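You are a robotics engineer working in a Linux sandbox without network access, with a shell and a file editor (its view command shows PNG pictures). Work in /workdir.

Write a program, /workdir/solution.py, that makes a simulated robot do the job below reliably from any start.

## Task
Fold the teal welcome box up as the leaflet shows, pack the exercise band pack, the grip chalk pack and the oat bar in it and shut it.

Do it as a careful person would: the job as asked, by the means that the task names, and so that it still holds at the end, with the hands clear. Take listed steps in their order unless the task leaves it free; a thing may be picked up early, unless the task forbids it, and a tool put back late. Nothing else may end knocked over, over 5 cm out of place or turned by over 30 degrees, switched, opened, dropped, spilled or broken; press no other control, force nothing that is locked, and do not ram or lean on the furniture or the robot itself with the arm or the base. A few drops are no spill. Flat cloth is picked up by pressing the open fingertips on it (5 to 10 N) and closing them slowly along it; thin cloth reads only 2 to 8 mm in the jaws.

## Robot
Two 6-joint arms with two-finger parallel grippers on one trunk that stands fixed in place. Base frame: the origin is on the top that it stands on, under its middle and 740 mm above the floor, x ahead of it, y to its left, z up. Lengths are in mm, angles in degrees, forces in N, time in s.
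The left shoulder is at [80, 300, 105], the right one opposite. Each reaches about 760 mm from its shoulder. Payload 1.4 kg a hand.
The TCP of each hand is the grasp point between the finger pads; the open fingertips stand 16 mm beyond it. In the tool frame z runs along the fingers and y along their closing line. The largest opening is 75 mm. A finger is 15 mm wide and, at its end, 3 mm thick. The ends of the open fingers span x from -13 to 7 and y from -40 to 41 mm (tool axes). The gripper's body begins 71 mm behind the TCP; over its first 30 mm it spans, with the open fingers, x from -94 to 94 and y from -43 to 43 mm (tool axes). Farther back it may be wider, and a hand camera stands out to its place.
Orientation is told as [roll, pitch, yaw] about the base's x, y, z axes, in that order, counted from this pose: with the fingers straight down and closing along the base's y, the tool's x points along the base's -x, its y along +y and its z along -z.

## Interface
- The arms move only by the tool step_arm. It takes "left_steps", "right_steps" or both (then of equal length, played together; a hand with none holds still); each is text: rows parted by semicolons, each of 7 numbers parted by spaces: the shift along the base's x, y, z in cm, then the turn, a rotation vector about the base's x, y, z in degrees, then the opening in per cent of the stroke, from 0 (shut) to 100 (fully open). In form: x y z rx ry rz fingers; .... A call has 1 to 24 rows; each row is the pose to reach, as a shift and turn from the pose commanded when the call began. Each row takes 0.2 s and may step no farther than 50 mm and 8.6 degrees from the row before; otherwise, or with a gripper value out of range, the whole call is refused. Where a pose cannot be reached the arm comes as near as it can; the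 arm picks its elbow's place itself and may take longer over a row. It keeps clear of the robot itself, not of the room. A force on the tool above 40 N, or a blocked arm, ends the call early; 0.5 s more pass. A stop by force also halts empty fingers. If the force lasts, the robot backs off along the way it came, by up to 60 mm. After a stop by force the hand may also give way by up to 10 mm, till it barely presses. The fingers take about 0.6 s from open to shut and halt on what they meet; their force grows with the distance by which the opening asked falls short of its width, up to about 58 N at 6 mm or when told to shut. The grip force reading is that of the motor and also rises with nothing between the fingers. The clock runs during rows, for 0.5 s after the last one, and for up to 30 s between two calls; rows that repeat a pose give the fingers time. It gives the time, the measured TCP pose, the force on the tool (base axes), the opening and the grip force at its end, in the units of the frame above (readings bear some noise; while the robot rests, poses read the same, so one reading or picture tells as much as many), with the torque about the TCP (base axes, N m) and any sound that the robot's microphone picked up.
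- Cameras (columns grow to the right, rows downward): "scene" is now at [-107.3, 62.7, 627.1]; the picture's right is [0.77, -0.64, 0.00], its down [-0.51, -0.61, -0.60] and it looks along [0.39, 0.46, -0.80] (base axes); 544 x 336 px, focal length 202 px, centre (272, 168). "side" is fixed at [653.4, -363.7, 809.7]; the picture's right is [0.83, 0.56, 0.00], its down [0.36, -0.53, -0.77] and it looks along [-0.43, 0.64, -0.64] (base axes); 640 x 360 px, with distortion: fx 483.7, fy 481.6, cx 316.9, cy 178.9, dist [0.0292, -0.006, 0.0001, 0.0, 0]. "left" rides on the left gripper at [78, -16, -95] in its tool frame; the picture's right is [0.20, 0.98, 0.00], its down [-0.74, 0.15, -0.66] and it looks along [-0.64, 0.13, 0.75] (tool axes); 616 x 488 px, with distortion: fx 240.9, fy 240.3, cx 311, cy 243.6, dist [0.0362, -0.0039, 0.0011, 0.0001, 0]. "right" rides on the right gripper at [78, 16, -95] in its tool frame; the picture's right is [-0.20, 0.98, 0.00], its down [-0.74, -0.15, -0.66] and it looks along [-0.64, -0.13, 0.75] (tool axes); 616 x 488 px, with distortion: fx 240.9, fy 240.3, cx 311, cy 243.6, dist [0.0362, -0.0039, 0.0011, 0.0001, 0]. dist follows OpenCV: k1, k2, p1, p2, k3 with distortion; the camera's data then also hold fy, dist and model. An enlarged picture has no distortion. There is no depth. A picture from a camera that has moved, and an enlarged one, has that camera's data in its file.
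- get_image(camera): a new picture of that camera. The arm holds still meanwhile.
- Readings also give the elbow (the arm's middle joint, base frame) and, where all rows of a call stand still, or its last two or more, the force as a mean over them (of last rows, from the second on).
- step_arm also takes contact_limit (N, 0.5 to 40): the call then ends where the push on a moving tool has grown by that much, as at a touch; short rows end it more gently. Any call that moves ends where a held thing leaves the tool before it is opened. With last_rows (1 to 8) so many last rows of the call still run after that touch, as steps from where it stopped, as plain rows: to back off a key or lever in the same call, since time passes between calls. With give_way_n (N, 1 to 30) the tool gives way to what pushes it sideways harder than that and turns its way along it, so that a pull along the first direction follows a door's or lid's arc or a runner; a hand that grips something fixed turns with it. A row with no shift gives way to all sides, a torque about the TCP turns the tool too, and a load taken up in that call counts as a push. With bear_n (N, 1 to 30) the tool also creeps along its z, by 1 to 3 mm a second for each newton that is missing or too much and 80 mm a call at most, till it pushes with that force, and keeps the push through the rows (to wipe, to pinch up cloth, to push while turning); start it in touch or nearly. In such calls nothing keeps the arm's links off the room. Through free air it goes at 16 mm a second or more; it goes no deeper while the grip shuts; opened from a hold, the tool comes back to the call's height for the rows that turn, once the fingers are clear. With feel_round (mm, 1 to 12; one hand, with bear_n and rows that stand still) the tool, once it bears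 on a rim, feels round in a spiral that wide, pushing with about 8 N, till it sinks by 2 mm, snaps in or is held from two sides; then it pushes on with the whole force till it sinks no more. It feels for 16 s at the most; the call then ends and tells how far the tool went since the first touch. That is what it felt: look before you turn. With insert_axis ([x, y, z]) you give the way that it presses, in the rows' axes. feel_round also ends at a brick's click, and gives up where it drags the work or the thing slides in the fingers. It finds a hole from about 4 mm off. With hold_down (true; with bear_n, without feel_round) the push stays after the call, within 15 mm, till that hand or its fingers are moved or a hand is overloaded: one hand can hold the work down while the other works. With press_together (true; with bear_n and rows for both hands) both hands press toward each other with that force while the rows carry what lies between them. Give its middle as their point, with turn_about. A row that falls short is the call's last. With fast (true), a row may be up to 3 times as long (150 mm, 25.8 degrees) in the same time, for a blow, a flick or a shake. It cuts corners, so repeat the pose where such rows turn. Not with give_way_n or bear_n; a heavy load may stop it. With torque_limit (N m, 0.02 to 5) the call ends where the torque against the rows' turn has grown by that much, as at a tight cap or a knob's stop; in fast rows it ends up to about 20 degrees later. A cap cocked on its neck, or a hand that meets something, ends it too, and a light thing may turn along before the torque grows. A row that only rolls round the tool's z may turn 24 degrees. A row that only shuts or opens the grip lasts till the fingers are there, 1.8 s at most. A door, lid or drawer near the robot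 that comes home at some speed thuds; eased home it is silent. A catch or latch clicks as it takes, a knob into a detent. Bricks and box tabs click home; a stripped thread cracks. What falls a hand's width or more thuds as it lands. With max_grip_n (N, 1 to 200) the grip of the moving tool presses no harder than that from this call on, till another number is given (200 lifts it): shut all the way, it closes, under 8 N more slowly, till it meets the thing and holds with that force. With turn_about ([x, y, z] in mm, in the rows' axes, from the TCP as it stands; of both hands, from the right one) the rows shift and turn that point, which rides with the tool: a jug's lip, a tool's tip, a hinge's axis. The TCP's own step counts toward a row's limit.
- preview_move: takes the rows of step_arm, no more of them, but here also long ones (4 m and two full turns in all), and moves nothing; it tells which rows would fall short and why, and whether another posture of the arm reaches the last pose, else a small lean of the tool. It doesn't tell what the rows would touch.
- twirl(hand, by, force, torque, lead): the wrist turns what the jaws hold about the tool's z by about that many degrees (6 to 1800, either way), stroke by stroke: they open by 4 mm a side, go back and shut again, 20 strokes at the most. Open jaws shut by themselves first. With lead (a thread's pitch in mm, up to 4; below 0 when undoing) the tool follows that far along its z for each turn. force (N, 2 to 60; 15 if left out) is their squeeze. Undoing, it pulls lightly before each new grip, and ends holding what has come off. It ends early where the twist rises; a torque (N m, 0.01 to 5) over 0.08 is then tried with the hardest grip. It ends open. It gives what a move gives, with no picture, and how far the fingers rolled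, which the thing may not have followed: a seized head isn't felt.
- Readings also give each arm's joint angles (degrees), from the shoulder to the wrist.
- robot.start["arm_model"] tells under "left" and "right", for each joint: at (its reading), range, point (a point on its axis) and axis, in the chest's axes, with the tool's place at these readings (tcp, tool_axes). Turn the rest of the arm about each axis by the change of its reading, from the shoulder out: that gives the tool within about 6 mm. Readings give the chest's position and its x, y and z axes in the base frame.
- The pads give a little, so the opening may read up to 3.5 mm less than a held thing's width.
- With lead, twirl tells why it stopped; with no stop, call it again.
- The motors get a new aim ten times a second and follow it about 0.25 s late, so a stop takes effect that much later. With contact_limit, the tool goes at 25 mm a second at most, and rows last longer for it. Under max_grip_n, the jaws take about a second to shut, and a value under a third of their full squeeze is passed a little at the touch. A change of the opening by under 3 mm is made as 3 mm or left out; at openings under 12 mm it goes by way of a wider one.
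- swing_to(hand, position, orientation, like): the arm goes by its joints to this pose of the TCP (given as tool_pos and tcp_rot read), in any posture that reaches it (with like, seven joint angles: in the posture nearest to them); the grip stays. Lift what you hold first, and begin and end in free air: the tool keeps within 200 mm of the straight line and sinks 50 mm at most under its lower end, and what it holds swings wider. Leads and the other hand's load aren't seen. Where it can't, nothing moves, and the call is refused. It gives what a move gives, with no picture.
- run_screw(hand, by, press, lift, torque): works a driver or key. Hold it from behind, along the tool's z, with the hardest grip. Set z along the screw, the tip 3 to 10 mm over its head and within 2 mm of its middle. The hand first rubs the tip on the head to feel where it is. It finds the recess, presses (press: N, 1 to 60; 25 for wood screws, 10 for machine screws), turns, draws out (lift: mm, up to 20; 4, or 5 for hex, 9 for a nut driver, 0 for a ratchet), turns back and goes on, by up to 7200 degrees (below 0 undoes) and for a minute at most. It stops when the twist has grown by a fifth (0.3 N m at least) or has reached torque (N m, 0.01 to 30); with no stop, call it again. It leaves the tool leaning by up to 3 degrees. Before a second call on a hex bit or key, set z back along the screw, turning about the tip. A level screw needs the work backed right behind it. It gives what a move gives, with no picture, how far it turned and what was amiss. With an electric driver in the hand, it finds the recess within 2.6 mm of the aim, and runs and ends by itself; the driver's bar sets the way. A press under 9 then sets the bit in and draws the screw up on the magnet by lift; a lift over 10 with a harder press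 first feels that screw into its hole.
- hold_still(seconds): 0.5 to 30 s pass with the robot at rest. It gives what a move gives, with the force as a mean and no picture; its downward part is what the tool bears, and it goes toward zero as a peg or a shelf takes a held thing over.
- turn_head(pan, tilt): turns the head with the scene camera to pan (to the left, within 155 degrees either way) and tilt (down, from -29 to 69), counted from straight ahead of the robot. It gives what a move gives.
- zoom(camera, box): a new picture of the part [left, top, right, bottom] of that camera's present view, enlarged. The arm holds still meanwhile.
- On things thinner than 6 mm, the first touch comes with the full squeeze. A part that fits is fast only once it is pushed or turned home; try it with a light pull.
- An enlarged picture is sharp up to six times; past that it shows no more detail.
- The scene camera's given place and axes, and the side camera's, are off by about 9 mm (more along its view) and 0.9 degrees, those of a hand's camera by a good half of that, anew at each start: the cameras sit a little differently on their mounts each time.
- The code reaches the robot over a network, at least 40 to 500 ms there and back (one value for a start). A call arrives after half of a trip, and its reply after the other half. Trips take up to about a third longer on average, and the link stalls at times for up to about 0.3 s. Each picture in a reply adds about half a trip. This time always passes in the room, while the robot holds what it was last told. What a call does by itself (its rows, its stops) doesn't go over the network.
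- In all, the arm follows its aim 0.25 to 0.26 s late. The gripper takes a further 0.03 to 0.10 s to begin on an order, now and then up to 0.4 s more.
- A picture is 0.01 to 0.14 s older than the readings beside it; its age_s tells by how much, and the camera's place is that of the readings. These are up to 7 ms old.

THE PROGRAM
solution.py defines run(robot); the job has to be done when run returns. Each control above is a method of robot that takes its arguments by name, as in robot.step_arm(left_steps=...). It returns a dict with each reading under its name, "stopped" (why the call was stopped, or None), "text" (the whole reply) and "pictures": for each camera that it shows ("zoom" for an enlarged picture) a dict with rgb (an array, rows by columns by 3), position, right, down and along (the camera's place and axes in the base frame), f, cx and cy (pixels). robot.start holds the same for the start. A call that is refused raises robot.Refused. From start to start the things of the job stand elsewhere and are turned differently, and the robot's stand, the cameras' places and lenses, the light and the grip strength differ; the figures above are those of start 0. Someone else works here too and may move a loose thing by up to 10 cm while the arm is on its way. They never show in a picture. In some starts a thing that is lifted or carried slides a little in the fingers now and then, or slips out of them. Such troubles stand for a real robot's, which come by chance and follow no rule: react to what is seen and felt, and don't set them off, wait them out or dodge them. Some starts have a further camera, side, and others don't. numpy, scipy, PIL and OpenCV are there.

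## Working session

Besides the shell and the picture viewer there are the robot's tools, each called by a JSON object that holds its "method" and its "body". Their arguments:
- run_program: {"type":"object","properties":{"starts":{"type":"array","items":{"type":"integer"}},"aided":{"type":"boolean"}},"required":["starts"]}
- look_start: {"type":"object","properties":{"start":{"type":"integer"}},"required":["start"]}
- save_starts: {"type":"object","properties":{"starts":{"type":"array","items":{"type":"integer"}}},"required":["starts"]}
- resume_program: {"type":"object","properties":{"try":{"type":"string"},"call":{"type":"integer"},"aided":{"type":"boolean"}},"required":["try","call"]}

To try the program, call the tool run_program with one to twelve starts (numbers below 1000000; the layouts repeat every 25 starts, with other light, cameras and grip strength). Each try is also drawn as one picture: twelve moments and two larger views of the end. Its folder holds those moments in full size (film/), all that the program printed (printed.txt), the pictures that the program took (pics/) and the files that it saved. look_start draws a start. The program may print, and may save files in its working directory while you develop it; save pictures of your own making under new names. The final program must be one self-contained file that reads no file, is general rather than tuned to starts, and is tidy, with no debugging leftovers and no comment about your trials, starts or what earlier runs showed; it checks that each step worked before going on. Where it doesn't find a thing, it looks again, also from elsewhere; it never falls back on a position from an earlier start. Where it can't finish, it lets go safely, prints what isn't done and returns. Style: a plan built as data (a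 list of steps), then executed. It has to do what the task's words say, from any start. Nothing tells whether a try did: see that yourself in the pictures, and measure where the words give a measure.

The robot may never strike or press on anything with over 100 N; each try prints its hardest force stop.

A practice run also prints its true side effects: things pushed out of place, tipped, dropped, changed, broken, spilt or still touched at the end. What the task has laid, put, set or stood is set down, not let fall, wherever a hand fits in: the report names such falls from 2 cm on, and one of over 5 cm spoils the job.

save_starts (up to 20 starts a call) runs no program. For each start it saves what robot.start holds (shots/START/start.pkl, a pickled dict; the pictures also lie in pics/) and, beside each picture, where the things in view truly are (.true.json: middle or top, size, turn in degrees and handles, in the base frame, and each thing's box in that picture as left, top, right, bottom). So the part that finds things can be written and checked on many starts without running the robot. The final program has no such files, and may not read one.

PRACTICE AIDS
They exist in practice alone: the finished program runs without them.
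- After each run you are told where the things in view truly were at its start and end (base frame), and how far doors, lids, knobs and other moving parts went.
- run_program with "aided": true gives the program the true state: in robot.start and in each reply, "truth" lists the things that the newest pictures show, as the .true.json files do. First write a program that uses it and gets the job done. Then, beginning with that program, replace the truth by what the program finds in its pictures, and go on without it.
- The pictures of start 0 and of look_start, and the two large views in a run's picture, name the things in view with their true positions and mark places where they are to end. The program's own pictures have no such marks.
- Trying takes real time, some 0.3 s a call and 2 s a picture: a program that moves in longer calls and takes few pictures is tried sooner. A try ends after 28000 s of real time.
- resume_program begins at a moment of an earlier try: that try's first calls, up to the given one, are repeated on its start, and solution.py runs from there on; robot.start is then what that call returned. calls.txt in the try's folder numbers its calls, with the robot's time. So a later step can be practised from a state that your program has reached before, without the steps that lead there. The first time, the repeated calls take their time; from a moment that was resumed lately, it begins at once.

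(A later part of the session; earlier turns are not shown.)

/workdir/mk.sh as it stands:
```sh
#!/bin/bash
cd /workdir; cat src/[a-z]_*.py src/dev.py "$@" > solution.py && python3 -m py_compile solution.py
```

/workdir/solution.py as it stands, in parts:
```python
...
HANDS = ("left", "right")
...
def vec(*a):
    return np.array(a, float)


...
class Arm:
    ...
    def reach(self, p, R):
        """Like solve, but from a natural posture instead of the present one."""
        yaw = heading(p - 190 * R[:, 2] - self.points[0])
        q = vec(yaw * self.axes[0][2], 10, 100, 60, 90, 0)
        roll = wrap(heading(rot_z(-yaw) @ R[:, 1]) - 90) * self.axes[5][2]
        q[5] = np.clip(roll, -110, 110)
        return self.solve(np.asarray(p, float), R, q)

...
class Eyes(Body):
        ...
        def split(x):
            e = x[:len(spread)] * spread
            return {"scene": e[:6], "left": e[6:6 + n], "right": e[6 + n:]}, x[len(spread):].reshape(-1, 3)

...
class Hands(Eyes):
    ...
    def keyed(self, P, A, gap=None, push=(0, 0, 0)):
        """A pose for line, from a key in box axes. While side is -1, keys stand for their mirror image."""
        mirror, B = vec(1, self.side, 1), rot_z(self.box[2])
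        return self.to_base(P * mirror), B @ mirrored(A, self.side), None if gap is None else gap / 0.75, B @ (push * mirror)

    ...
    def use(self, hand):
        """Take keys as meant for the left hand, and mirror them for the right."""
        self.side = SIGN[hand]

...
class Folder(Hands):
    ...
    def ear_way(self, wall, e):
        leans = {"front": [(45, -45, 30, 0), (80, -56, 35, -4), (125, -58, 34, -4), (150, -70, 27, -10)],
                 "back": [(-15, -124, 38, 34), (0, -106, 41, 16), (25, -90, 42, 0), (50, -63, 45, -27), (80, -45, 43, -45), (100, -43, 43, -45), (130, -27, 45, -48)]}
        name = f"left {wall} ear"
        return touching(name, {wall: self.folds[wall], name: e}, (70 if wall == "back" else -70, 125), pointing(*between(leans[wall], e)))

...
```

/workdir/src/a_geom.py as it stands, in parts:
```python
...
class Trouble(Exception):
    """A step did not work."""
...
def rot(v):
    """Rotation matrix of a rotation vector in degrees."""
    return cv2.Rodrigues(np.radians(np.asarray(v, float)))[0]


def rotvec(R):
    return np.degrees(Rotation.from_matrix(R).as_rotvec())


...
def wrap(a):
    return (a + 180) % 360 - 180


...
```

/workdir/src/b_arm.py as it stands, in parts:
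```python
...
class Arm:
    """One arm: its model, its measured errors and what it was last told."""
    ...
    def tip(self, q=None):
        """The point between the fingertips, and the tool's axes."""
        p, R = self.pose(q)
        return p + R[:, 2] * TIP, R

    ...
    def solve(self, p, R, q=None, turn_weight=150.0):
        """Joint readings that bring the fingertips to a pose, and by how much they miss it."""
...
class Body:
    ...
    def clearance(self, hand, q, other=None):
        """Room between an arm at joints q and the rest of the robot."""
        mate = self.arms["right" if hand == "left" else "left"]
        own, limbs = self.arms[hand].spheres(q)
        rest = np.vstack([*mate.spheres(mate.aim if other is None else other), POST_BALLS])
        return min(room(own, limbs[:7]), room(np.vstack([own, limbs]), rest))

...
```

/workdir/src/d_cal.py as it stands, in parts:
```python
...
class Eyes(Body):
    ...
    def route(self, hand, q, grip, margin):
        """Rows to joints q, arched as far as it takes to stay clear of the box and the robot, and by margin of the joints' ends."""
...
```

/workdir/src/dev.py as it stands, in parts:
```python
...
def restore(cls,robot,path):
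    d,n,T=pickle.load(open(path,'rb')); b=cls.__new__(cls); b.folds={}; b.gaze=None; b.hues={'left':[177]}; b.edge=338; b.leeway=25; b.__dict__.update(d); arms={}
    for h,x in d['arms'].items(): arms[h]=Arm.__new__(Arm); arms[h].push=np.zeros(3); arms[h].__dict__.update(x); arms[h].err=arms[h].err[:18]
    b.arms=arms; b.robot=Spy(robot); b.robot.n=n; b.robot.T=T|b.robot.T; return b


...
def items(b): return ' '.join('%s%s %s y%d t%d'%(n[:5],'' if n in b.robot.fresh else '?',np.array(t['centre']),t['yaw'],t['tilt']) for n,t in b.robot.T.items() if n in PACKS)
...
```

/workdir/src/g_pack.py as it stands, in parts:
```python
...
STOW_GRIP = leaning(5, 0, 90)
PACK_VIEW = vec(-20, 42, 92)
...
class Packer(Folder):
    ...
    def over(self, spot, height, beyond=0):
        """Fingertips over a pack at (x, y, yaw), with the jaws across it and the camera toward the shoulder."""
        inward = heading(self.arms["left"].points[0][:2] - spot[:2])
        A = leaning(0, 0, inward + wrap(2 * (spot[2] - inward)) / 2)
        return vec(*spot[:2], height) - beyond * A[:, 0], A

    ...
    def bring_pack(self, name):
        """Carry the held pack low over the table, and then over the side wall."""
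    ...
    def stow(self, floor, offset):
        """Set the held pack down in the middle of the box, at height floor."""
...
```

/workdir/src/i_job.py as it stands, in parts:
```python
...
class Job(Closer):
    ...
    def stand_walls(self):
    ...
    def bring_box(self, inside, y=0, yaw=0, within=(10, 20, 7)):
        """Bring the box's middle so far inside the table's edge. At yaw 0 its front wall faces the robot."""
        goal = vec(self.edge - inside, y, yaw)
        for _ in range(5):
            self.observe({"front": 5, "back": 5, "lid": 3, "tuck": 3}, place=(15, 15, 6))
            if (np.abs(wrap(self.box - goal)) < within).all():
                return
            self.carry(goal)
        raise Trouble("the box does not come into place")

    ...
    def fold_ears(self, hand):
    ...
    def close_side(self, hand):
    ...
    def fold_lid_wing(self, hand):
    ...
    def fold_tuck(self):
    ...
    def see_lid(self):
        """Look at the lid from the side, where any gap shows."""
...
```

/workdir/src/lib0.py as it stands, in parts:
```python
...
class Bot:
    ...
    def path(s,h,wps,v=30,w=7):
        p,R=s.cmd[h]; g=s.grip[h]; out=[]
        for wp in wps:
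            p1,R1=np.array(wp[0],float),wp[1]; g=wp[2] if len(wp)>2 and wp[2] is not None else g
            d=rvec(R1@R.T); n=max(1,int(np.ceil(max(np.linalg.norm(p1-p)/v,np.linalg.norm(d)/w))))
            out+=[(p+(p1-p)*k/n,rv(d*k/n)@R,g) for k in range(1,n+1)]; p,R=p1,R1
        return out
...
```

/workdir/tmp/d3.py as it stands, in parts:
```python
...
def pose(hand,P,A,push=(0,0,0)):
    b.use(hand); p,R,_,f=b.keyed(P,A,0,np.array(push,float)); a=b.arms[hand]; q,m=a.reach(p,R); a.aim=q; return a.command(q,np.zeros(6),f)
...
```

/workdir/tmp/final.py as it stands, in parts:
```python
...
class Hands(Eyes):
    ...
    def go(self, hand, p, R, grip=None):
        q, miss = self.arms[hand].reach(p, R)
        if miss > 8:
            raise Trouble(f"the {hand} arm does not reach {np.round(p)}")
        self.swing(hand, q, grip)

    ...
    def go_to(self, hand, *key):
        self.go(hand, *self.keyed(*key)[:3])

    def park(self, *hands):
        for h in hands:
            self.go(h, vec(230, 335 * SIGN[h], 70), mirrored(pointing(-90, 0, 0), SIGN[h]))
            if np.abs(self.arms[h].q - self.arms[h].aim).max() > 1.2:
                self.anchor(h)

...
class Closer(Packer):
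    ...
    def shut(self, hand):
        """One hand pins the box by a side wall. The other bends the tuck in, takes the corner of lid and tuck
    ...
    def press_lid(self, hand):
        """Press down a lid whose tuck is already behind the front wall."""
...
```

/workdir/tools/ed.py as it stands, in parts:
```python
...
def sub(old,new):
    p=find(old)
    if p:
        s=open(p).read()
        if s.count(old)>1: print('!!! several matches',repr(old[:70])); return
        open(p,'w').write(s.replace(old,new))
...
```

```bash
cd /workdir; ls runs/*/s3.pkl | wc -l; ls runs/*/s3.pkl | tr '\n' ' ' | cut -c1-1500; cat py; ls tools exp; cat src/g_pack.py src/h_lid.py
```

```text
83
runs/061_start0/s3.pkl runs/062_start1/s3.pkl runs/062_start11/s3.pkl runs/062_start2/s3.pkl runs/062_start3/s3.pkl runs/062_start4/s3.pkl runs/062_start5/s3.pkl runs/062_start6/s3.pkl runs/062_start7/s3.pkl runs/062_start8/s3.pkl runs/062_start9/s3.pkl runs/064_start1/s3.pkl runs/064_start10/s3.pkl runs/064_start11/s3.pkl runs/064_start12/s3.pkl runs/064_start2/s3.pkl runs/064_start3/s3.pkl runs/064_start4/s3.pkl runs/064_start6/s3.pkl runs/064_start7/s3.pkl runs/064_start8/s3.pkl runs/064_start9/s3.pkl runs/067_start13/s3.pkl runs/067_start14/s3.pkl runs/067_start15/s3.pkl runs/067_start16/s3.pkl runs/067_start18/s3.pkl runs/067_start19/s3.pkl runs/067_start20/s3.pkl runs/067_start21/s3.pkl runs/067_start22/s3.pkl runs/067_start23/s3.pkl runs/067_start24/s3.pkl runs/067_start25/s3.pkl runs/068_start26/s3.pkl runs/068_start27/s3.pkl runs/068_start28/s3.pkl runs/068_start29/s3.pkl runs/068_start30/s3.pkl runs/068_start31/s3.pkl runs/068_start32/s3.pkl runs/068_start33/s3.pkl runs/068_start34/s3.pkl runs/068_start35/s3.pkl runs/068_start36/s3.pkl runs/068_start37/s3.pkl runs/072_start52/s3.pkl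 runs/072_start53/s3.pkl runs/072_start55/s3.pkl runs/072_start56/s3.pkl runs/072_start57/s3.pkl runs/072_start59/s3.pkl runs/072_start60/s3.pkl runs/072_start63/s3.pkl runs/073_start52/s3.pkl runs/073_start53/s3.pkl runs/073_start54/s3.pkl runs/073_start56/s3.pkl runs/073_start57/s3.pkl runs/074_start52/s3.pkl runs/074_start53/s3.pkl runs/074_start54/s3.pkl runs/074_start55/s3.pkl runs/0
#!/bin/bash
PYTHONPATH=/workdir/tools:$PYTHONPATH exec python3 "$@"
exp:
calib.py
crowd.py
drop.py
e1.py
e10.py
e11.py
e12.py
e13.py
e14.py
e15.py
e16.py
e17.py
e18.py
e19.py
e2.py
e20.py
e21.py
e22.py
e23.py
e24.py
e3.py
e4.py
e5.py
e6.py
e7.py
e8.py
e9.py
full.py
full2.py
inject.py
inject2.py
slip.py
slow.py

tools:
dry.py
ed.py
edge.py
ends.py
mont.py
off.py
pick.py
plan.py
rect.py
s.sh
step.py
truth.py


# ------------------------------------------------------------------- packing

# Each pack's size, the hue of its wrapper with the usual spread, and a saturation that only the wrapper has.
PACKS = {"exercise band pack": (vec(95, 42, 17), 122, 32, 0.35),
         "grip chalk pack": (vec(55, 40, 17), 220, 17, 0.4),
         "oat bar": (vec(100, 32, 16), 21, 11, 0.5)}
CORNERS = np.array([(x, y, z) for x in (-0.5, 0.5) for y in (-0.5, 0.5) for z in (0, 1)])
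AROUND = np.array([(cosd(a), sind(a)) for a in range(0, 360, 10)])


def find_pack(cam, name, foot, card):
    """Fit a pack that stands at height foot to the patch of its colour. Returns (x, y, yaw) and the misfit in mm.

    Hues near card, the box's own, are left out, and more so the greener ones that the box has inside."""
    size, hue, spread, strong = PACKS[name]
    eye, level = cam["position"], foot + size[2]
    low = np.maximum(eye[:2] - 450, [-250, -400])
    X, Y = np.meshgrid(np.arange(low[0], eye[0] + 450), np.arange(low[1], eye[1] + 450), indexing="ij")
    view = np.nan_to_num(sample(cam["rgb"].astype(np.float32) / 255, project(cam, np.dstack([X, Y, X * 0 + level]))))
    h, s, v = cv2.split(cv2.cvtColor(cv2.GaussianBlur(view, (0, 0), 0.8), cv2.COLOR_RGB2HSV))
    s[(h > card - 25) & (h < card + 12)] = 0
    patches, pure = {}, (np.abs(wrap(h - hue)) < spread) & (s > strong)
    for least, wide in product((0.25, 0.35, 0.45, 0.55), (0.7, 1, 1.25, 1.5, 1.7)):
        mask = (np.abs(wrap(h - hue)) < spread * wide) & (s > least) & (v > 0.1)
        mask = cv2.morphologyEx(mask.astype(np.uint8), cv2.MORPH_OPEN, np.ones((2, 2)))
        labels = cv2.connectedComponents(cv2.dilate(mask, np.ones((21, 21))))[1] * mask
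        areas, cores = np.bincount(labels.ravel()), np.bincount(labels.ravel(), pure.ravel())
        for k in np.nonzero((areas > 300) & (areas < 12000) & (cores > 0.2 * areas))[0]:
            patch = np.argwhere(labels == k).astype(np.float32)
            patches[tuple(((cv2.convexHull(patch)[:, 0] + low - 0.5) @ AROUND.T).max(0))] = patch
    best = None, 99
    for seen, patch in patches.items():
        along = np.linalg.eigh(np.cov(patch.T))[1][:, 1]

        def miss(x):
            rays = (CORNERS * size) @ rot_z(x[2]).T + [x[0], x[1], foot] - eye
            return ((eye + rays * (level - eye[2]) / rays[:, 2:])[:, :2] @ AROUND.T).max(0) - seen - x[3]

        for yaw in heading(along) + vec(0, 60, 120):
            fit = least_squares(lambda x: np.r_[miss(x), 3 * x[3]], [*(patch.mean(0) + low), yaw, 0], loss="soft_l1", max_nfev=15)
            misfit = np.sqrt(np.mean(fit.fun ** 2))
            if misfit < best[1]:
                best = fit.x[:3], misfit
    return best


def footprint(name, spot):
    """Balls that roughly fill a pack at (x, y, yaw)."""
    length, width, _ = PACKS[name][0]
    return np.array([[*(spot + rot_z(spot[2]) @ EX * t * (length - width))[:2], 0, width / 2] for t in (-0.5, 0, 0.5)])


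BOARD = 8
PACK_GRIP = 6
STOW_GRIP = leaning(5, 0, 90)
PACK_VIEW = vec(-20, 42, 92)
LOOKOUTS = [(270, 75), (260, 105), (260, 45), (380, 90), (380, 60), (380, 115), (240, 10), (200, -25), (200, 70)]      # reach and heading


class Packer(Folder):
    """The left hand stacks the packs in the middle of the box."""

    load = None       # the pack in the jaws
    missed = None     # where the jaws last failed to take a pack

    def over(self, spot, height, beyond=0):
        """Fingertips over a pack at (x, y, yaw), with the jaws across it and the camera toward the shoulder."""
        inward = heading(self.arms["left"].points[0][:2] - spot[:2])
        A = leaning(0, 0, inward + wrap(2 * (spot[2] - inward)) / 2)
        return vec(*spot[:2], height) - beyond * A[:, 0], A

    def locate(self, name, *feet):
        """The place and the misfit of a pack in the hand camera's view, at the best fitting of the heights feet."""
        cam, card = self.hand_view("left"), np.median(self.hues["left"])
        return min((find_pack(cam, name, foot, card) for foot in feet), key=lambda found: found[1])

    def spot_pack(self, name):
        """Find a pack with the hand camera, and end with the open hand above it."""
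        def find(p, A):
            self.go("left", p, A, 100)
            return self.locate(name, BOARD, 0)

        for reach, angle in LOOKOUTS:
            with suppress(Trouble):
                spot, misfit = find(*self.over(vec(*(self.arms["left"].points[0] + rot_z(angle) @ EX * reach)[:2], angle), 105))
                for allowed in (3, 3, 5, 8):
                    if misfit > 15:
                        break
                    before = spot
                    spot, misfit = find(*self.over(before, 90, 18))
                    print('  pack',name,spot,round(misfit,1))
                    if misfit < allowed and np.linalg.norm(spot[:2] - before[:2]) < 20:
                        return spot
        raise Trouble(f"the {name} is not to be seen")

    def holds(self):
        return self.load is not None and -7 < self.gap("left") - PACKS[self.load][0][1] < 4

    def grasp(self, name, p, A):
        """Shut the jaws gently on a pack, with the fingertips at p."""
        arm, self.load = self.arms["left"], name
        self.play(left=arm.line([(p, A), (p, A, min(100, (PACKS[name][0][1] + 12) / 0.75))]))
        self.play(left=[(arm.aim, 0, arm.push)], max_grip_n=PACK_GRIP)
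        print('  shut',self.gap('left'),self.reply['left_finger_force'])

    def let_go(self):
        arm = self.arms["left"]
        self.play(left=[(arm.aim, (PACKS[self.load][0][1] + 5) / 0.75, arm.push)], max_grip_n=200)
        self.load = None

    def push_free(self, name, spot):
        """Push a pack along or across, to where the fingers have room on both sides of it."""
        arm, size, seen = self.arms["left"], PACKS[name][0], {n: self.locate(n, BOARD) for n in PACKS if n != name}
        others = [footprint(n, at) for n, (at, misfit) in seen.items() if misfit < 12]
        beside, pushes = rot_z(spot[2]) @ EY * (size[1] / 2 + 6), []
        for k, far in product(range(4), (30, 50, 70)):
            way = rot_z(spot[2] + 90 * k) @ EX
            p, A = self.over(spot - way * (size[k % 2] / 2 + 14) + EZ * 90 * (k + 1), BOARD + 3)
            q, end = arm.reach(p, A)[0], spot + far * way
            needed = np.vstack([footprint(name, end), [*p[:2], 0, 4], *([*(end + s * beside)[:2], 0, 14] for s in (-1, 1))])
            free = min(6, self.clearance("left", q), self.box_room("left", q, 0), self.edge - 45 - end[0],
                       np.linalg.norm((end - arm.points[0])[:2]) - 155, *(room(needed, balls) for balls in others))
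            pushes.append((free - (far + np.linalg.norm(end[:2] - (self.edge - 80, 350)) / 2) / 20, p, A, way, far))
        _, p, A, way, far = max(pushes, key=lambda push: push[0])
        print('  slide',name,spot,way*far,[round(x[0]) for x in pushes],seen)
        self.go("left", p + 55 * EZ, A, 0)
        self.play(left=arm.line([(p, A), (p + (far + 12) * way, A), (p + far * way + 55 * EZ, A)], 8))

    def pick(self, name):
        """Take a pack up from where it lies outside the box. Returns how far its middle is from the fingers, toward the camera."""
        arm, size, spot = self.arms["left"], PACKS[name][0], self.spot_pack(name)
        if self.missed is not None and np.linalg.norm((spot - self.missed)[:2]) < 15:
            self.push_free(name, spot)
            spot = self.spot_pack(name)

        def spare(beyond):
            q = arm.reach(*self.over(spot, 10, beyond))[0]
            return min(self.clearance("left", q), self.box_room("left", q, 100), 8) - abs(beyond) / 100

        beyond = max(size[0] * vec(0, 0.1, 0.22, -0.1, -0.22), key=spare)
        (p, A), wide = self.over(spot, 0, beyond), min(100, (size[1] + 26) / 0.75)
        self.play(free=True, left=arm.line([(p + 40 * EZ, A, wide)]), max_grip_n=200)
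        self.trim("left", within=2)
        self.play(left=arm.line([(p + 16 * EZ, A), (p, A, wide, -EZ)], 8))
        p[2] = arm.tip()[0][2]
        now = self.locate(name, min(p[2], BOARD))[0]
        print('  touch',p,arm.tip()[0],beyond,now)
        along, across, _ = (99, 99, 0) if now is None else vec(*(now - arm.tip()[0])[:2], 0) @ A
        if abs(along - beyond) < 12 and abs(across) < 12:
            self.grasp(name, p + (3 if p[2] < BOARD + 8 else 7) * EZ, A)
        self.missed = None if self.holds() else spot
        self.play(left=arm.line([(p + 15 * EZ, A), (p + 36 * EZ, A)], 12))
        if not self.holds():
            raise Trouble(f"the {name} is not in the jaws")
        return along

    def bring_pack(self, name):
        """Carry the held pack low over the table, and then over the side wall."""
        def toward(y, z):
            return lambda: self.play(left=arm.arc(arm.reach(*self.keyed(vec(-25, y, z), STOW_GRIP)[:2])[0]))

        self.use("left")
        arm = self.arms["left"]
        for leg in (toward(230, 42), self.observe, toward(175, 70),
                    lambda: self.move("left", *[(P, STOW_GRIP) for P in (vec(-15, 150, 80), vec(-12, 30, 80), vec(0, -4, 72))])):
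            if not self.holds() or leg():
                raise Trouble(f"the {name} does not get to the box")

    def stow(self, floor, offset):
        """Set the held pack down in the middle of the box, at height floor."""
        A, P = STOW_GRIP, vec(3, max(-2 - offset, -10 - floor), floor)
        self.trim("left")
        look(self,'over',['left'])
        self.move("left", (P + 14 * EZ, A), (P + 5 * EZ, A), step=8)
        look(self,'down',['left'])
        P = self.felt("left")
        self.let_go()
        look(self,'open',['left'])
        self.move("left", (P + EZ - A[:, 2] * 20, A), (P - A[:, 2] * (78 - P[2]), A), step=12)
        self.move("left", (vec(-22, 30, 84), A), (PACK_VIEW, A, 75), step=30)

    def see_packed(self, name, floor):
        """The middle of a pack in box axes if it is in the box, else None; and whether it lies flat and clear of the lid's flaps."""
        self.use("left")
        self.go_to("left", PACK_VIEW, STOW_GRIP, 75)
        spot, misfit = self.locate(name, floor)
        if misfit > 20:
            return None, False
        middle = rot_z(-self.box[2]) @ vec(*(spot - self.box)[:2], 0)
        corners = middle + (CORNERS * PACKS[name][0]) @ rot_z(spot[2] - self.box[2]).T
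        print('  packed',name,middle,spot,misfit,np.median(self.hues['left']),items(self))
        return middle if (np.abs(middle) < (54, 88, 1)).all() else None, misfit < 5 and (np.abs(corners) < (40, 69, 99)).all()

    def regrip(self, name, middle, floor):
        """Lift a pack that lies askew in the box. Returns how far its middle is from the fingers."""
        P = vec(np.clip(middle[0], -5, 5), np.clip(middle[1], -45, 45), floor + 5)
        self.move("left", (P * [1, 1, 0] + 80 * EZ, STOW_GRIP, 72), (P, STOW_GRIP), step=12)
        self.grasp(name, *self.keyed(P, STOW_GRIP)[:2])
        self.move("left", (P + 18 * EZ, STOW_GRIP), (vec(3, -2, floor + 23), STOW_GRIP), step=12)
        return middle[1] - P[1]

    def set_down(self):
        """Lower a pack that is still held on to what lies under it, clear of the side wall."""
        self.use("left")
        arm, P = self.arms["left"], self.felt("left")
        if P[2] > 60 and abs(P[1]) < 160:
            self.move("left", (vec(-25, 190, P[2]), STOW_GRIP))
        p, R = arm.tip()
        self.play(left=arm.line([(p * [1, 1, 0] + 8 * EZ, R)], 8), contact_limit=6)
        self.let_go()


# ------------------------------------------------------------------- the lid

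CORNER_Y = -20


def tuck_grip(lid, tuck, away=0):
    """Jaws astride the tuck, from its free edge and slanting in from the side."""
    R, t = panel_pose("tuck", {"back": 90, "lid": lid, "tuck": tuck})
    A = R @ rot(EY * 90) @ leaning(0, 32, 90)
    return R @ vec(240, 38, 1.5) + t - A[:, 2] * away, A


def wing_way(w):
    A = pointing(*between([(25, -99, 60, -81), (50, -97, 60, -83), (100, -81, 61, -99), (130, -72, 62, -108), (160, -66, 62, -114)], w))
    return touching("left wing", {"back": 90, "left wing": w}, (177, 115), A)


def jaw_axes(turn):
    """Axes of jaws that close across the lid's creases, with the line from the far to the near fingertip turned so far down."""
    return rot(-EY * turn) @ leaning(0, 30, 90)


def tuck_way(lid, tuck):
    """The near finger on the tuck, and the far one coming to lie behind the lid."""
    along, turn, gap = between([(45, 42, 14, 60), (72, 41, 2, 60), (112, 38, -7.5, 52), (116, 38, -11.7, 43)], tuck)
    R, t = panel_pose("tuck", {"back": 90, "lid": lid, "tuck": tuck})
    turn += 0.72 * lid
    return R @ vec(216 + along, CORNER_Y, 0) + t + rot(-EY * turn) @ vec(gap / 2, 0, 3), jaw_axes(turn), R @ EZ, gap


def corner_way(lid, tuck=116):
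    """The corner of lid and tuck in the jaws, which push it toward the lid's hinge and so keep the tuck bent."""
    P, A, _, gap = tuck_way(lid, tuck)
    inward = unit((on_panel("lid", {"back": 90}, 112.2, 0, 1.5) - P) * [1, 0, 1])
    return P + 2 * inward, A, np.cross(EY, inward), gap, 5.5 * inward


def lid_way(lid):
    """The far finger presses the lid shut, while the near one swings clear of the front wall."""
    turn, gap = between([(72, 40, 44), (73, 28, 48), (74, 14, 57), (76, 4, 62), (90, 4, 62)], lid)
    R, t = panel_pose("lid", {"back": 90, "lid": lid})
    return R @ vec(178, CORNER_Y, 0) + t - rot(-EY * turn) @ vec(gap / 2, 0, -3), jaw_axes(turn), R @ EZ, gap


class Closer(Packer):
    def hold_tuck(self, hand):
        """Pinch the tuck of the upright lid and press the box on the table."""
        self.use(hand)
        lid, tuck = self.folds["lid"] + self.folds["back"] - 90, self.folds["tuck"]
        self.go_to(hand, *tuck_grip(lid, tuck, 50), 44)
        self.move(hand, tuck_grip(lid, tuck))
        self.trim(hand)
        self.move(hand, *[(*tuck_grip(lid, tuck), gap) for gap in (30, 15, 0, 0)])
        if not 1 < self.gap(hand) < 5:
            raise Trouble("the tuck is not in the jaws")
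        self.move(hand, *[(*tuck_grip(0, 0), 0, -f * EZ) for f in (2, 4)])
        look(self,'tuck held',[hand],at=(30,0,90))

    def fold_wing(self, hand, until=166, seconds=15):
        """Push a wing round and hold it overbent."""
        self.use(hand)
        start = self.folds.get(hand + " wing", 0) - 24
        P, A, _ = wing_way(start)
        self.go_to(hand, P - A[:, 2] * 40, A, 0)
        self.move(hand, (P, A))
        self.sweep(hand, wing_way, np.linspace(start + 10, until, int((until - start) / 9)), 2, 5, 4)
        self.dwell(seconds)
        self.follow(hand, wing_way, range(until - 10, 59, -10))
        P, A, _ = wing_way(60)
        self.move(hand, (P - A[:, 2] * 50, A))
        self.folds[hand + " wing"] = 90

    def crease_tuck(self, hand, seconds=12):
        """Bend the pinched tuck over, so that it stays bent far enough to be pushed on."""
        self.use(hand)
        for part in np.linspace(7, 84, 12).reshape(-1, 4):
            self.move(hand, *[(*tuck_grip(4 * ramp(a, 0, 20), a), 0, -4 * EZ) for a in part])
            look(self,'crease %d'%part[-1],[hand],at=(30,0,90))
        self.dwell(seconds)
        self.move(hand, *[(*tuck_grip(2, a), 0, -4 * EZ) for a in (75, 65, 55, 46)])
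        self.folds.update(lid=0, tuck=48)
        self.release(hand, 40, 50)

    def shut(self, hand):
        """One hand pins the box by a side wall. The other bends the tuck in, takes the corner of lid and tuck
        between its jaws and leads the tuck down behind the front wall."""
        mate, lid, tuck = other(hand), self.folds["lid"] + self.folds["back"] - 90, self.folds["tuck"]

        def lid_at(a):
            return lid + between([(0, 0), (8, 6), (25, 9), (50, 11), (65, 14)], a - tuck)[0] * ramp(lid, 64, 44)

        self.pin(mate, vec(-22, 84, 62), pointing(-90, 40, 0), 22)
        look(self,'pinned',[mate])
        self.observe(at=(30, 0, 90))
        self.use(hand)
        P, A, n, gap = tuck_way(lid, tuck)
        self.go_to(hand, P - 25 * n, A, gap)
        self.trim(hand)
        self.move(hand, (P, A))
        look(self,'touch',[hand],at=(30,0,90))
        self.folds.update(lid=45, tuck=60)
        self.sweep(hand, lambda a: tuck_way(lid_at(a), a), tuck + (112 - tuck) * vec(1, 2, 4, 6, 8, 10, 11.5, 13, 15) / 15, 2.5, 5.5)
        lid = lid_at(112)
        self.sweep(hand, lambda a: corner_way(a, min(116, 112 + 1.4 * (a - lid))),
                   [lid + 1, lid + 2, lid + 3, *np.linspace(lid + 3, 72, int((69 - lid) / 5.5) + 2)[1:]], 2, 7)
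        if np.linalg.norm((corner_way(72)[0] - self.felt(hand)) * [1, 0, 1]) > 12:
            raise Trouble("the tuck does not go down behind the front wall")
        self.sweep(hand, lid_way, [72, 73, 74, 76, 82, 88, 92, 93], 4.5, 10, 4)
        if self.felt(hand)[2] < lid_way(86)[0][2]:
            self.dwell(10)
        self.unpin(hand)
        self.unpin(mate)

    def press_lid(self, hand):
        """Press down a lid whose tuck is already behind the front wall."""
        def way(a):
            return touching("lid", {"back": 90, "lid": a}, (195, 20), leaning(10, 25, 90))

        self.use(hand)
        start = self.folds["lid"] + self.folds["back"] - 100
        self.go_to(hand, *way(start)[:2], 0)
        self.sweep(hand, way, np.linspace(start + 4, 93, 9), 3, 10)
        self.dwell(10)
        self.unpin(hand)
```

```bash
cd /workdir && nproc && ./mk.sh >/dev/null; cp solution.py tmp/devlib.py; cp old/final_085.py solution.py; cat > tools/reach1.py <<'E'
import sys,glob,pickle; sys.path.insert(0,'/workdir/tmp')
from devlib import *
class R: 
    start={}; Refused=Exception
fs=[f for f in sorted(glob.glob('/workdir/runs/*/s3.pkl')) if int(f.split('/')[3][:3])>=67]
for f in fs:
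    b=restore(Job,R,f); out=[]
    for hand in HANDS:
        b.use(hand); b.folds={'front':80,'back':76}
        for dx in (0,10):
            b.box=vec(b.edge-67+dx,0,0)
            P,A,_=b.ear_way('back',-22)
            q,miss=b.arms[hand].reach(*b.keyed(P-A[:,2]*45,A)[:2]); out.append(miss)
        out.append(q)
    print(f.split('/')[3],round(b.edge),*[np.round(o,1) for o in out])
print(b.arms['left'].lo,b.arms['left'].hi)
E
python3 tools/reach1.py
```

```text
2
067_start13 330 0.1 0.1 [ 8.9 40.5 76.3 78.2 53.2  6.7] 0.0 0.0 [ 8.9 42.  73.9 81.4 56.3  2.5]
067_start14 344 0.0 1.8 [ 9.  45.5 68.3 86.5 56.1  5.8] 0.0 0.0 [ 9.  45.4 68.6 85.8 55.4  4. ]
067_start15 336 0.0 0.0 [ 9.4 44.3 70.1 84.4 55.3  3. ] 0.0 0.0 [10.5 42.1 73.6 81.  58.8  4.5]
067_start16 332 0.0 0.0 [ 8.  43.5 71.5 83.4 53.9  7.9] 0.1 0.1 [ 8.6 40.5 76.1 78.3 54.6  6.3]
067_start18 339 0.0 0.0 [ 9.8 41.9 74.2 80.  55.8  1.3] 0.0 0.2 [10.4 46.1 67.2 86.5 58.4  3.1]
067_start19 342 0.0 0.0 [ 9.2 44.9 69.2 85.5 56.1  4.7] 0.4 3.5 [ 8.6 45.5 68.1 86.5 54.2  1.7]
067_start20 339 0.7 3.7 [ 9.4 45.7 67.7 86.5 56.3  5.6] 0.0 0.0 [10.6 43.5 71.5 82.1 58.3  1.4]
067_start21 330 0.0 0.0 [ 9.5 39.7 77.4 76.6 54.3  1.6] 0.0 0.0 [ 9.3 43.6 71.2 84.2 57.2 10. ]
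067_start22 345 0.0 0.0 [10.3 45.6 68.  86.2 58.9  3.9] 1.0 4.0 [10.  45.8 67.5 86.5 57.7  4.8]
067_start23 330 0.0 0.0 [ 9.1 41.3 75.2 79.3 55.5  6.5] 0.1 0.1 [ 9.5 39.9 77.  77.2 55.1  2.4]
067_start24 333 0.0 0.0 [10.  43.5 71.4 82.9 55.4  1.5] 0.0 0.0 [10.  42.8 72.7 82.8 58.1  3.4]
067_start25 336 0.0 1.4 [ 8.9 45.6 68.2 86.5 56.   3.3] 0.0 0.0 [10.6 41.3 74.4 79.1 57.1  3.8]
068_start26 336 0.0 0.0 [ 9.6 42.9 72.3 81.4 55.4  2.2] 0.0 0.0 [ 8.7 44.3 70.1 84.4 54.8  2.9]
068_start27 339 0.0 0.0 [ 9.9 42.8 72.8 81.5 57.8  4.6] 0.0 0.0 [ 9.3 45.7 67.8 85.3 54.2 -0.4]
068_start28 341 0.0 0.0 [ 9.1 45.2 68.7 85.9 56.3  2.6] 0.9 3.9 [ 9.1 45.3 68.  86.5 55.3  3.8]
068_start29 338 1.3 4.3 [ 9.4 45.7 67.9 86.5 57.5  3.6] 0.0 0.0 [ 9.5 43.8 70.8 82.4 54.4  1.6]
068_start30 328 0.0 0.0 [ 8.6 42.  74.  80.9 54.9  4.7] 0.0 0.0 [ 9.9 41.5 74.3 79.5 56.4  7.4]
068_start31 325 0.0 0.0 [10.3 40.7 75.9 78.1 55.1 -0.3] 0.0 0.0 [ 9.5 40.7 75.9 79.7 57.1  5.4]
068_start32 334 0.0 0.0 [10.  43.  72.2 81.9 57.3  3.8] 0.0 0.0 [ 9.7 44.9 69.1 85.  56.8  4.2]
068_start33 333 0.1 0.1 [10.1 38.9 78.5 76.1 57.2  5.3] 0.0 0.0 [ 9.5 45.4 68.4 86.1 56.7  5.4]
068_start34 329 0.0 0.0 [ 9.3 43.8 71.2 83.8 57.4  7.3] 0.0 0.0 [ 9.9 40.6 76.  77.9 55.3  3.5]
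068_start35 348 5.2 8.1 [ 9.2 45.2 68.6 86.5 57.2  3.6] 0.0 0.0 [ 9.1 45.  69.2 85.  54.8  5.9]
068_start36 340 0.0 2.6 [ 9.  45.5 67.9 86.5 58.2  2.7] 0.1 0.1 [10.3 42.2 73.1 78.6 54.4  3.2]
068_start37 337 0.0 0.0 [ 8.8 44.7 69.6 85.2 54.6  3.9] 0.0 0.0 [ 9.5 44.7 69.4 85.3 56.9  5.7]
072_start52 332 0.0 0.0 [10.1 42.5 73.2 81.3 57.8  4.6] 0.0 0.0 [ 9.1 44.9 69.2 84.6 54.2 -0.5]
072_start53 340 0.0 0.0 [ 9.7 45.7 67.8 86.3 56.3  2.4] 0.0 2.6 [ 8.6 44.9 69.1 86.5 55.2  3.8]
072_start55 332 0.0 0.0 [ 9.1 42.5 73.2 81.3 55.   4.6] 0.0 0.0 [ 9.5 40.7 75.8 78.8 56.5  7.4]
072_start56 333 0.0 0.0 [ 9.7 40.6 76.1 78.1 55.  -0.3] 0.0 0.0 [10.  42.  73.8 80.7 57.1  5.7]
072_start57 340 0.0 0.0 [ 9.5 42.1 73.7 81.3 57.3  3.7] 0.0 0.0 [10.1 45.3 68.4 85.4 56.8  3.2]
072_start59 332 0.0 0.0 [ 9.6 44.2 70.4 84.1 57.5  7.4] 0.0 0.0 [ 9.6 40.5 76.1 78.  55.3  3.3]
072_start60 346 5.0 7.9 [ 8.9 45.1 68.8 86.5 57.3  3.6] 0.0 0.0 [ 9.3 45.3 68.5 85.3 54.9  5.6]
072_start63 328 0.1 0.1 [ 8.9 40.6 76.4 78.1 53.2  6.9] 0.0 0.0 [ 8.9 42.1 73.8 81.4 56.2  2.4]
073_start52 332 0.0 0.0 [10.1 42.5 73.2 81.3 57.8  4.7] 0.0 0.0 [ 9.1 44.9 69.3 84.6 54.1 -0.5]
073_start53 340 0.0 0.0 [ 9.7 45.7 67.8 86.3 56.3  2.2] 0.0 2.6 [ 8.5 44.9 69.1 86.5 55.1  3.7]
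073_start54 345 1.5 4.5 [ 8.9 45.6 68.1 86.5 57.4  3.5] 0.0 0.0 [ 9.9 45.  68.8 83.3 54.4  1.7]
073_start56 332 0.0 0.0 [ 9.7 40.6 76.2 78.1 55.1 -0.1] 0.0 0.0 [10.  41.8 74.1 80.5 57.1  5.6]
073_start57 340 0.0 0.0 [ 9.5 42.2 73.6 81.4 57.3  3.8] 0.0 0.0 [10.1 45.3 68.5 85.4 56.7  3.4]
074_start52 332 0.0 0.0 [10.1 42.5 73.2 81.3 57.8  4.7] 0.0 0.0 [ 9.1 44.9 69.3 84.6 54.1 -0.5]
074_start53 340 0.0 0.0 [ 9.7 45.7 67.8 86.3 56.3  2.3] 0.0 2.5 [ 8.6 44.9 69.2 86.5 55.2  3.8]
074_start54 344 1.2 4.2 [ 8.9 45.4 68.3 86.5 57.4  3.5] 0.0 0.0 [ 9.9 44.7 69.1 83.1 54.4  1.8]
074_start55 332 0.0 0.0 [ 9.1 42.5 73.2 81.3 55.   4.6] 0.0 0.0 [ 9.4 40.7 75.8 78.8 56.5  7.4]
074_start56 332 0.0 0.0 [ 9.8 40.2 76.3 77.9 55.2 -0.1] 0.0 0.0 [10.1 41.8 74.  80.5 57.1  5.6]
074_start57 340 0.0 0.0 [ 9.6 42.2 73.5 81.4 57.4  3.9] 0.0 0.0 [10.1 45.2 68.5 85.4 56.8  2.9]
074_start58 331 0.1 0.1 [10.2 39.2 78.1 76.3 57.1  5.6] 0.0 0.0 [ 9.4 45.1 68.8 86.  56.8  5.4]
074_start59 332 0.0 0.0 [ 9.6 44.3 70.3 84.1 57.4  7.3] 0.0 0.0 [ 9.6 40.5 76.1 78.1 55.3  3.1]
077_start27 339 0.0 0.0 [ 9.9 42.8 72.8 81.5 57.8  4.7] 0.0 0.0 [ 9.3 45.7 67.9 85.3 54.2 -0.4]
077_start31 324 0.0 0.0 [10.3 40.5 76.3 77.9 55.1 -0.3] 0.0 0.0 [ 9.6 40.4 76.3 79.6 57.1  5.5]
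077_start33 333 0.1 0.1 [10.2 38.8 78.5 76.1 57.2  5.4] 0.0 0.0 [ 9.5 45.4 68.4 86.1 56.8  5.5]
077_start52 332 0.0 0.0 [10.1 42.5 73.2 81.4 57.8  4.6] 0.0 0.0 [ 9.1 44.9 69.3 84.6 54.1 -0.4]
077_start55 331 0.0 0.0 [ 9.1 42.2 73.6 81.1 55.   4.6] 0.0 0.0 [ 9.5 40.4 76.3 78.6 56.5  7.5]
077_start72 343 0.0 0.0 [10.3 45.2 68.6 85.9 58.9  4.4] 1.0 4.0 [10.1 45.9 67.4 86.5 57.6  4.7]
079_start81 325 0.0 0.0 [10.2 40.5 76.4 77.9 55.1 -0.5] 0.0 0.0 [ 9.8 40.6 75.8 79.7 57.2  5.8]
079_start84 333 0.0 0.0 [ 9.3 43.8 71.1 83.8 57.4  7.2] 0.0 0.0 [ 9.9 40.8 75.6 78.1 55.3  3.6]
084_start101 335 0.0 0.0 [ 9.3 42.3 73.4 81.  55.5  2.3] 0.0 0.0 [ 9.  44.5 69.7 84.6 54.8  2.9]
084_start102 331 0.0 0.0 [10.4 42.7 72.8 81.4 57.9  4.8] 0.0 0.0 [ 9.1 44.8 69.3 84.7 54.2 -0.3]
084_start104 340 1.1 4.0 [ 9.3 45.4 68.4 86.5 57.4  4. ] 0.0 0.0 [ 9.4 43.4 71.5 82.1 54.3  1.9]
084_start107 334 0.0 0.0 [ 9.8 42.5 72.9 81.6 57.4  4. ] 0.0 0.0 [ 9.8 44.9 69.1 85.2 56.8  3.1]
084_start110 349 5.2 8.2 [ 9.1 45.3 68.3 86.5 57.4  3.7] 0.0 0.0 [ 9.2 45.3 68.4 85.3 54.9  5.8]
084_start92 338 0.0 0.0 [ 9.4 43.1 72.3 82.3 56.8  4.8] 0.0 2.5 [ 8.2 45.4 68.1 86.5 54.1  8.1]
084_start97 344 0.0 0.0 [10.5 45.8 67.7 86.3 58.9  4.2] 0.8 3.9 [ 9.9 45.9 67.6 86.5 57.6  4.7]
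084_start99 338 0.0 0.0 [ 9.7 43.9 70.8 83.3 55.3  0.7] 0.0 0.0 [10.2 43.7 71.1 83.5 58.1  3.1]
[-146.5  -86.5    3.5  -86.5    3.5 -116.5] [171.5 116.5 173.5  86.5 176.5 116.5]
```

```bash
cd /workdir && cat > tools/reach2.py <<'E'
"""Dry run of the plan's motions: worst misses of go and line, and tightest routes, at the corners of the allowed box places."""
import sys,glob,pickle,collections,io,contextlib; sys.path.insert(0,'/workdir/tmp')
import devlib
from devlib import *
devlib.look=lambda *a,**k:None
class R:
    start={}; Refused=Exception
class Any(float):
    def __lt__(s,o): return True
    def __gt__(s,o): return True
W=collections.defaultdict(list); TAG=['']
def where():
    f=sys._getframe(2); names=[]
    while f:
        if f.f_code.co_filename.endswith('devlib.py') and f.f_code.co_name not in ('move','go_to','go','line','<listcomp>','swing','route','sweep','follow'): names.append('%s:%d'%(f.f_code.co_name,f.f_lineno))
        f=f.f_back
    return names[0] if names else '?'
def line(self, poses, step=25.0, turn=6.0):
    q, grip, push, rows = self.aim, self.grip, self.push, []
    p, R = self.tip(q); worst=0
    for goal in poses:
        grip = goal[2] if len(goal) > 2 and goal[2] is not None else grip
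        dp, dr = goal[0] - p, rotvec(goal[1] @ R.T)
        n = int(max(np.linalg.norm(dp) / step, np.linalg.norm(dr) / turn) * 0.999) + 1
        for k in range(1, n + 1):
            q, miss = self.solve(p + dp * k / n, rot(dr * k / n) @ R, q, 40.0); worst=max(worst,miss)
            rows.append((q, grip, np.zeros(3)))
        p, R = goal[:2]
    W['line',where()].append((worst,TAG[0]+self.hand[0])); return rows
Arm.line=line
ROUTE='route' in sys.argv
class Dry(Job):
    def play(s,free=False,**rows):
        for h in HANDS:
            if h in rows: a=s.arms[h]; a.aim,a.grip=rows[h][-1][:2]; a.q=a.aim.copy(); a.told=a.aim.copy()
    def go(s,hand,p,R,grip=None):
        q,miss=s.arms[hand].reach(p,R); W['go',where()].append((miss,TAG[0]+hand[0]))
        W['tight',where()].append((-s.clearance(hand,q),TAG[0]+hand[0]))
        if ROUTE:
            out=io.StringIO()
            try:
                with contextlib.redirect_stdout(out): s.route(hand,q,s.arms[hand].grip if grip is None else grip,4)
            except Trouble: pass
            t=out.getvalue().split(); W['route',where()].append((-float(t[3]) if t else 0,TAG[0]+hand[0]))
        s.play(**{hand:[(q,s.arms[hand].grip if grip is None else grip)]})
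    def gap(s,h): return Any(3)
    def holds(s): return True
    def trim(s,*a,**k): pass
    def dwell(s,t): pass
    def clicked(s): return True
    def observe(s,*a,**k): pass
    def see_ears(s,h): return []
    def see_side(s,h): pass
    def see_flaps(s,*a): pass
    def see_walls(s): pass
    def require(s,*a): pass
    def match(s,*a): return True
    def hand_view(s,*a): pass
    def lay_out(s,inside,within): s.box=vec(s.edge-inside,36,-90)+s.corner*within
    def bring_box(s,inside,y=0,yaw=0,within=(10,20,7)): s.box=vec(s.edge-inside,y,yaw)+s.corner*within
def dry(f,corner,edge=None):
    b=restore(Dry,R,f); b.corner=vec(*corner); b.edge=edge or b.edge; TAG[0]='%s e%d %s'%(f.split('/')[3][9:],b.edge,''.join('-0+'[c+1] for c in corner))
    for h in HANDS: b.reply[h+'_ft_force']=[0,0,99]
    b.folds={}; b.stand_walls(); b.folds={'front':82,'back':77}
    for h in HANDS: b.fold_ears(h)
    for h in HANDS:
        b.close_side(h); b.folds.update(front=88,back=88)
    b.bring_box(90); b.load='oat bar'
    b.go('left',*b.over(vec(200,550,90),45)); b.bring_pack('oat bar'); b.stow(37,0); b.use('left'); b.go_to('left',PACK_VIEW,STOW_GRIP,75)
    b.folds.update(lid=0,tuck=0)
    for h in HANDS: b.fold_lid_wing(h)
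    b.fold_tuck(); b.folds.update(lid=2,tuck=48); b.shut('left'); b.folds.update(lid=88,tuck=90); b.park('right'); b.see_lid(); b.folds.update(lid=78,tuck=98); b.press_lid('left')
if __name__=='__main__':
    for n in [a for a in sys.argv[1:] if a!='route']:
        for corner in product((-1,1),repeat=3): dry('/workdir/runs/%s/s3.pkl'%n,corner)
    for kind,least in (('go',1),('line',1),('tight',-12),('route',1)):
        for (k,w),v in W.items():
            v.sort(reverse=True)
            if k==kind and v[0][0]>least: print(kind,w,' '.join('%.1f[%s]'%x for x in v[:3]),'n>%d: %d/%d'%(least,sum(x[0]>least for x in v),len(v)))
E
time timeout 550 python3 tools/reach2.py 084_start110 084_start97 077_start31 067_start23 2>&1 | tail -60
```

```text
go lift_lid:1303 3.4[97 e344 +-+r] 1.8[97 e344 --+r] 0.1[110 e349 +-+r] n>1: 2/32
go fold_ear:1347 23.4[110 e349 ++-l] 20.5[110 e349 +--l] 19.2[97 e344 +-+r] n>1: 24/128
go hold_tuck:1789 17.2[110 e349 ++-l] 17.2[110 e349 ++-l] 14.6[110 e349 -+-l] n>1: 38/96
go fold_wing:1803 18.8[110 e349 ++-l] 17.0[110 e349 -+-l] 15.0[97 e344 +-+r] n>1: 20/64
line fold_ear:1348 2.1[110 e349 ++-l] 1.5[110 e349 +--l] 0.8[97 e344 +-+r] n>1: 2/128
line release:1379 3.7[110 e349 ++-l] 3.0[110 e349 -+-l] 2.8[110 e349 +--l] n>1: 11/256
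line hold_back:1391 6.2[31 e324 -+-r] 5.8[110 e349 -+-r] 5.7[31 e324 ++-r] n>1: 8/32
line hold_back:1394 6.2[31 e324 -+-r] 5.8[110 e349 -+-r] 5.7[31 e324 ++-r] n>1: 8/32
line hold_back:1398 6.8[31 e324 -+-r] 6.2[110 e349 -+-r] 6.1[31 e324 ++-r] n>1: 9/32
line fold_wing:1809 2.7[110 e349 ++-l] 2.6[110 e349 -+-l] 1.5[97 e344 +-+r] n>1: 5/64
tight park:1100 -10.8[110 e349 ---r] -10.8[110 e349 ---r] -10.8[110 e349 ---r] n>-12: 88/736
tight raise_side:1428 5.8[31 e324 -+-r] 0.9[23 e330 --+l] 0.6[23 e330 -+-r] n>-12: 14/64
real	0m36.440s
user	0m36.423s
sys	0m0.176s
```

```bash
cd /workdir && cat tools/ed.py && cat > tmp/e.py <<'E'
from ed import *
sub('''        q, miss = self.arms[hand].reach(p, R)
        if miss > 8:
            raise Trouble(f"the {hand} arm does not reach {np.round(p)}")
''','''        """Swing to a pose. At the end of a joint's range the tool's direction gives way before its place does."""
        arm = self.arms[hand]
        q, miss = arm.solve(p, R, arm.reach(p, R)[0], 40.0)
        if miss > 10:
            raise Trouble(f"the {hand} arm does not reach {np.round(p)}")
''')
sub('''        """Bring the box's middle so far inside the table's edge. At yaw 0 its front wall faces the robot."""
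        goal = vec(self.edge - inside, y, yaw)
        for _ in range(5):
            self.observe({"front": 5, "back": 5, "lid": 3, "tuck": 3}, place=(15, 15, 6))
            if (np.abs(wrap(self.box - goal)) < within).all():
''','''        """Bring the box's middle so far inside the table's edge. At yaw 0 its front wall faces the robot.

        A step that keeps failing gets the box set more exactly."""
        goal = vec(self.edge - inside, y, yaw)
        for share in (0.4 if self.again % 3 == 2 else 1, 1, 1, 1, 1):
            self.observe({"front": 5, "back": 5, "lid": 3, "tuck": 3}, place=(15, 15, 6))
            if (np.abs(wrap(self.box - goal)) < share * vec(*within)).all():
''')
E
./py tmp/e.py && cat src/[a-z]_*.py src/dev.py > tmp/devlib.py && sed -i 's/q,miss=s.arms\[hand\].reach(p,R); W/q,miss=s.arms[hand].solve(p,R,s.arms[hand].reach(p,R)[0],40.0); W/' tools/reach2.py && (timeout 560 python3 tools/reach2.py route 084_start110 077_start31 > tmp/r1.txt 2>&1 & timeout 560 python3 tools/reach2.py route 084_start97 067_start23 > tmp/r2.txt 2>&1; wait); cat tmp/r1.txt; echo; cat tmp/r2.txt
```

```text
import glob
def find(old):
    hits=[p for p in sorted(glob.glob('/workdir/src/[a-z]_*.py'))+['/workdir/src/dev.py'] if old in open(p).read()]
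    if len(hits)!=1: print('!!! NO UNIQUE FILE for',repr(old[:70]),hits); return None
    return hits[0]
def sub(old,new):
    p=find(old)
    if p:
        s=open(p).read()
        if s.count(old)>1: print('!!! several matches',repr(old[:70])); return
        open(p,'w').write(s.replace(old,new))
def cut(a,b,new):
    "replace from marker a up to (not including) marker b (None: the end of the file)"
    p=find(a)
    if p:
        s=open(p).read(); i=s.index(a); j=len(s) if b is None else s.index(b,i+1); open(p,'w').write(s[:i]+new+s[j:])
go fold_ear:1349 6.8[110 e349 ++-l] 5.9[110 e349 +--l] 5.1[110 e349 -+-l] n>1: 10/64
go hold_tuck:1791 5.0[110 e349 ++-l] 5.0[110 e349 ++-l] 4.3[110 e349 -+-l] n>1: 13/48
go fold_wing:1805 5.5[110 e349 ++-l] 5.0[110 e349 -+-l] 3.7[110 e349 +-+r] n>1: 10/32
line fold_ear:1350 2.1[110 e349 ++-l] 1.5[110 e349 +--l] 0.2[110 e349 -+-l] n>1: 2/64
line release:1381 3.7[110 e349 ++-l] 3.0[110 e349 -+-l] 2.8[110 e349 +--l] n>1: 5/128
line hold_back:1393 6.2[31 e324 -+-r] 5.8[110 e349 -+-r] 5.7[31 e324 ++-r] n>1: 4/16
line hold_back:1396 6.2[31 e324 -+-r] 5.8[110 e349 -+-r] 5.7[31 e324 ++-r] n>1: 4/16
line hold_back:1400 6.8[31 e324 -+-r] 6.2[110 e349 -+-r] 6.1[31 e324 ++-r] n>1: 5/16
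line fold_wing:1811 2.7[110 e349 ++-l] 2.6[110 e349 -+-l] 1.0[110 e349 +-+r] n>1: 2/32
tight park:1102 -10.8[110 e349 ---r] -10.8[110 e349 ---r] -10.8[110 e349 ---r] n>-12: 88/368
tight raise_side:1430 5.8[31 e324 -+-r] -0.3[31 e324 --+l] -1.1[31 e324 ---r] n>-12: 7/32

go fold_ear:1349 5.6[97 e344 +-+r] 4.8[97 e344 +++r] 4.4[97 e344 ++-l] n>1: 11/64
go hold_tuck:1791 4.0[97 e344 +-+r] 3.3[97 e344 ++-l] 3.3[97 e344 ++-l] n>1: 14/48
go fold_wing:1805 4.4[97 e344 +-+r] 3.9[97 e344 ++-l] 3.8[97 e344 --+r] n>1: 8/32
line release:1381 2.7[97 e344 +-+r] 2.0[97 e344 ++-l] 2.0[97 e344 --+r] n>1: 6/128
line hold_back:1393 5.3[97 e344 -+-r] 5.3[23 e330 -+-r] 4.8[97 e344 ++-r] n>1: 4/16
line hold_back:1396 5.3[97 e344 -+-r] 5.3[23 e330 -+-r] 4.8[97 e344 ++-r] n>1: 4/16
line hold_back:1400 5.7[23 e330 -+-r] 5.7[97 e344 -+-r] 5.1[97 e344 ++-r] n>1: 4/16
line fold_wing:1811 1.5[97 e344 +-+r] 1.3[97 e344 --+r] 1.1[97 e344 ++-l] n>1: 3/32
tight raise_side:1430 0.9[23 e330 --+l] 0.6[23 e330 -+-r] -4.4[97 e344 --+l] n>-12: 7/32
```

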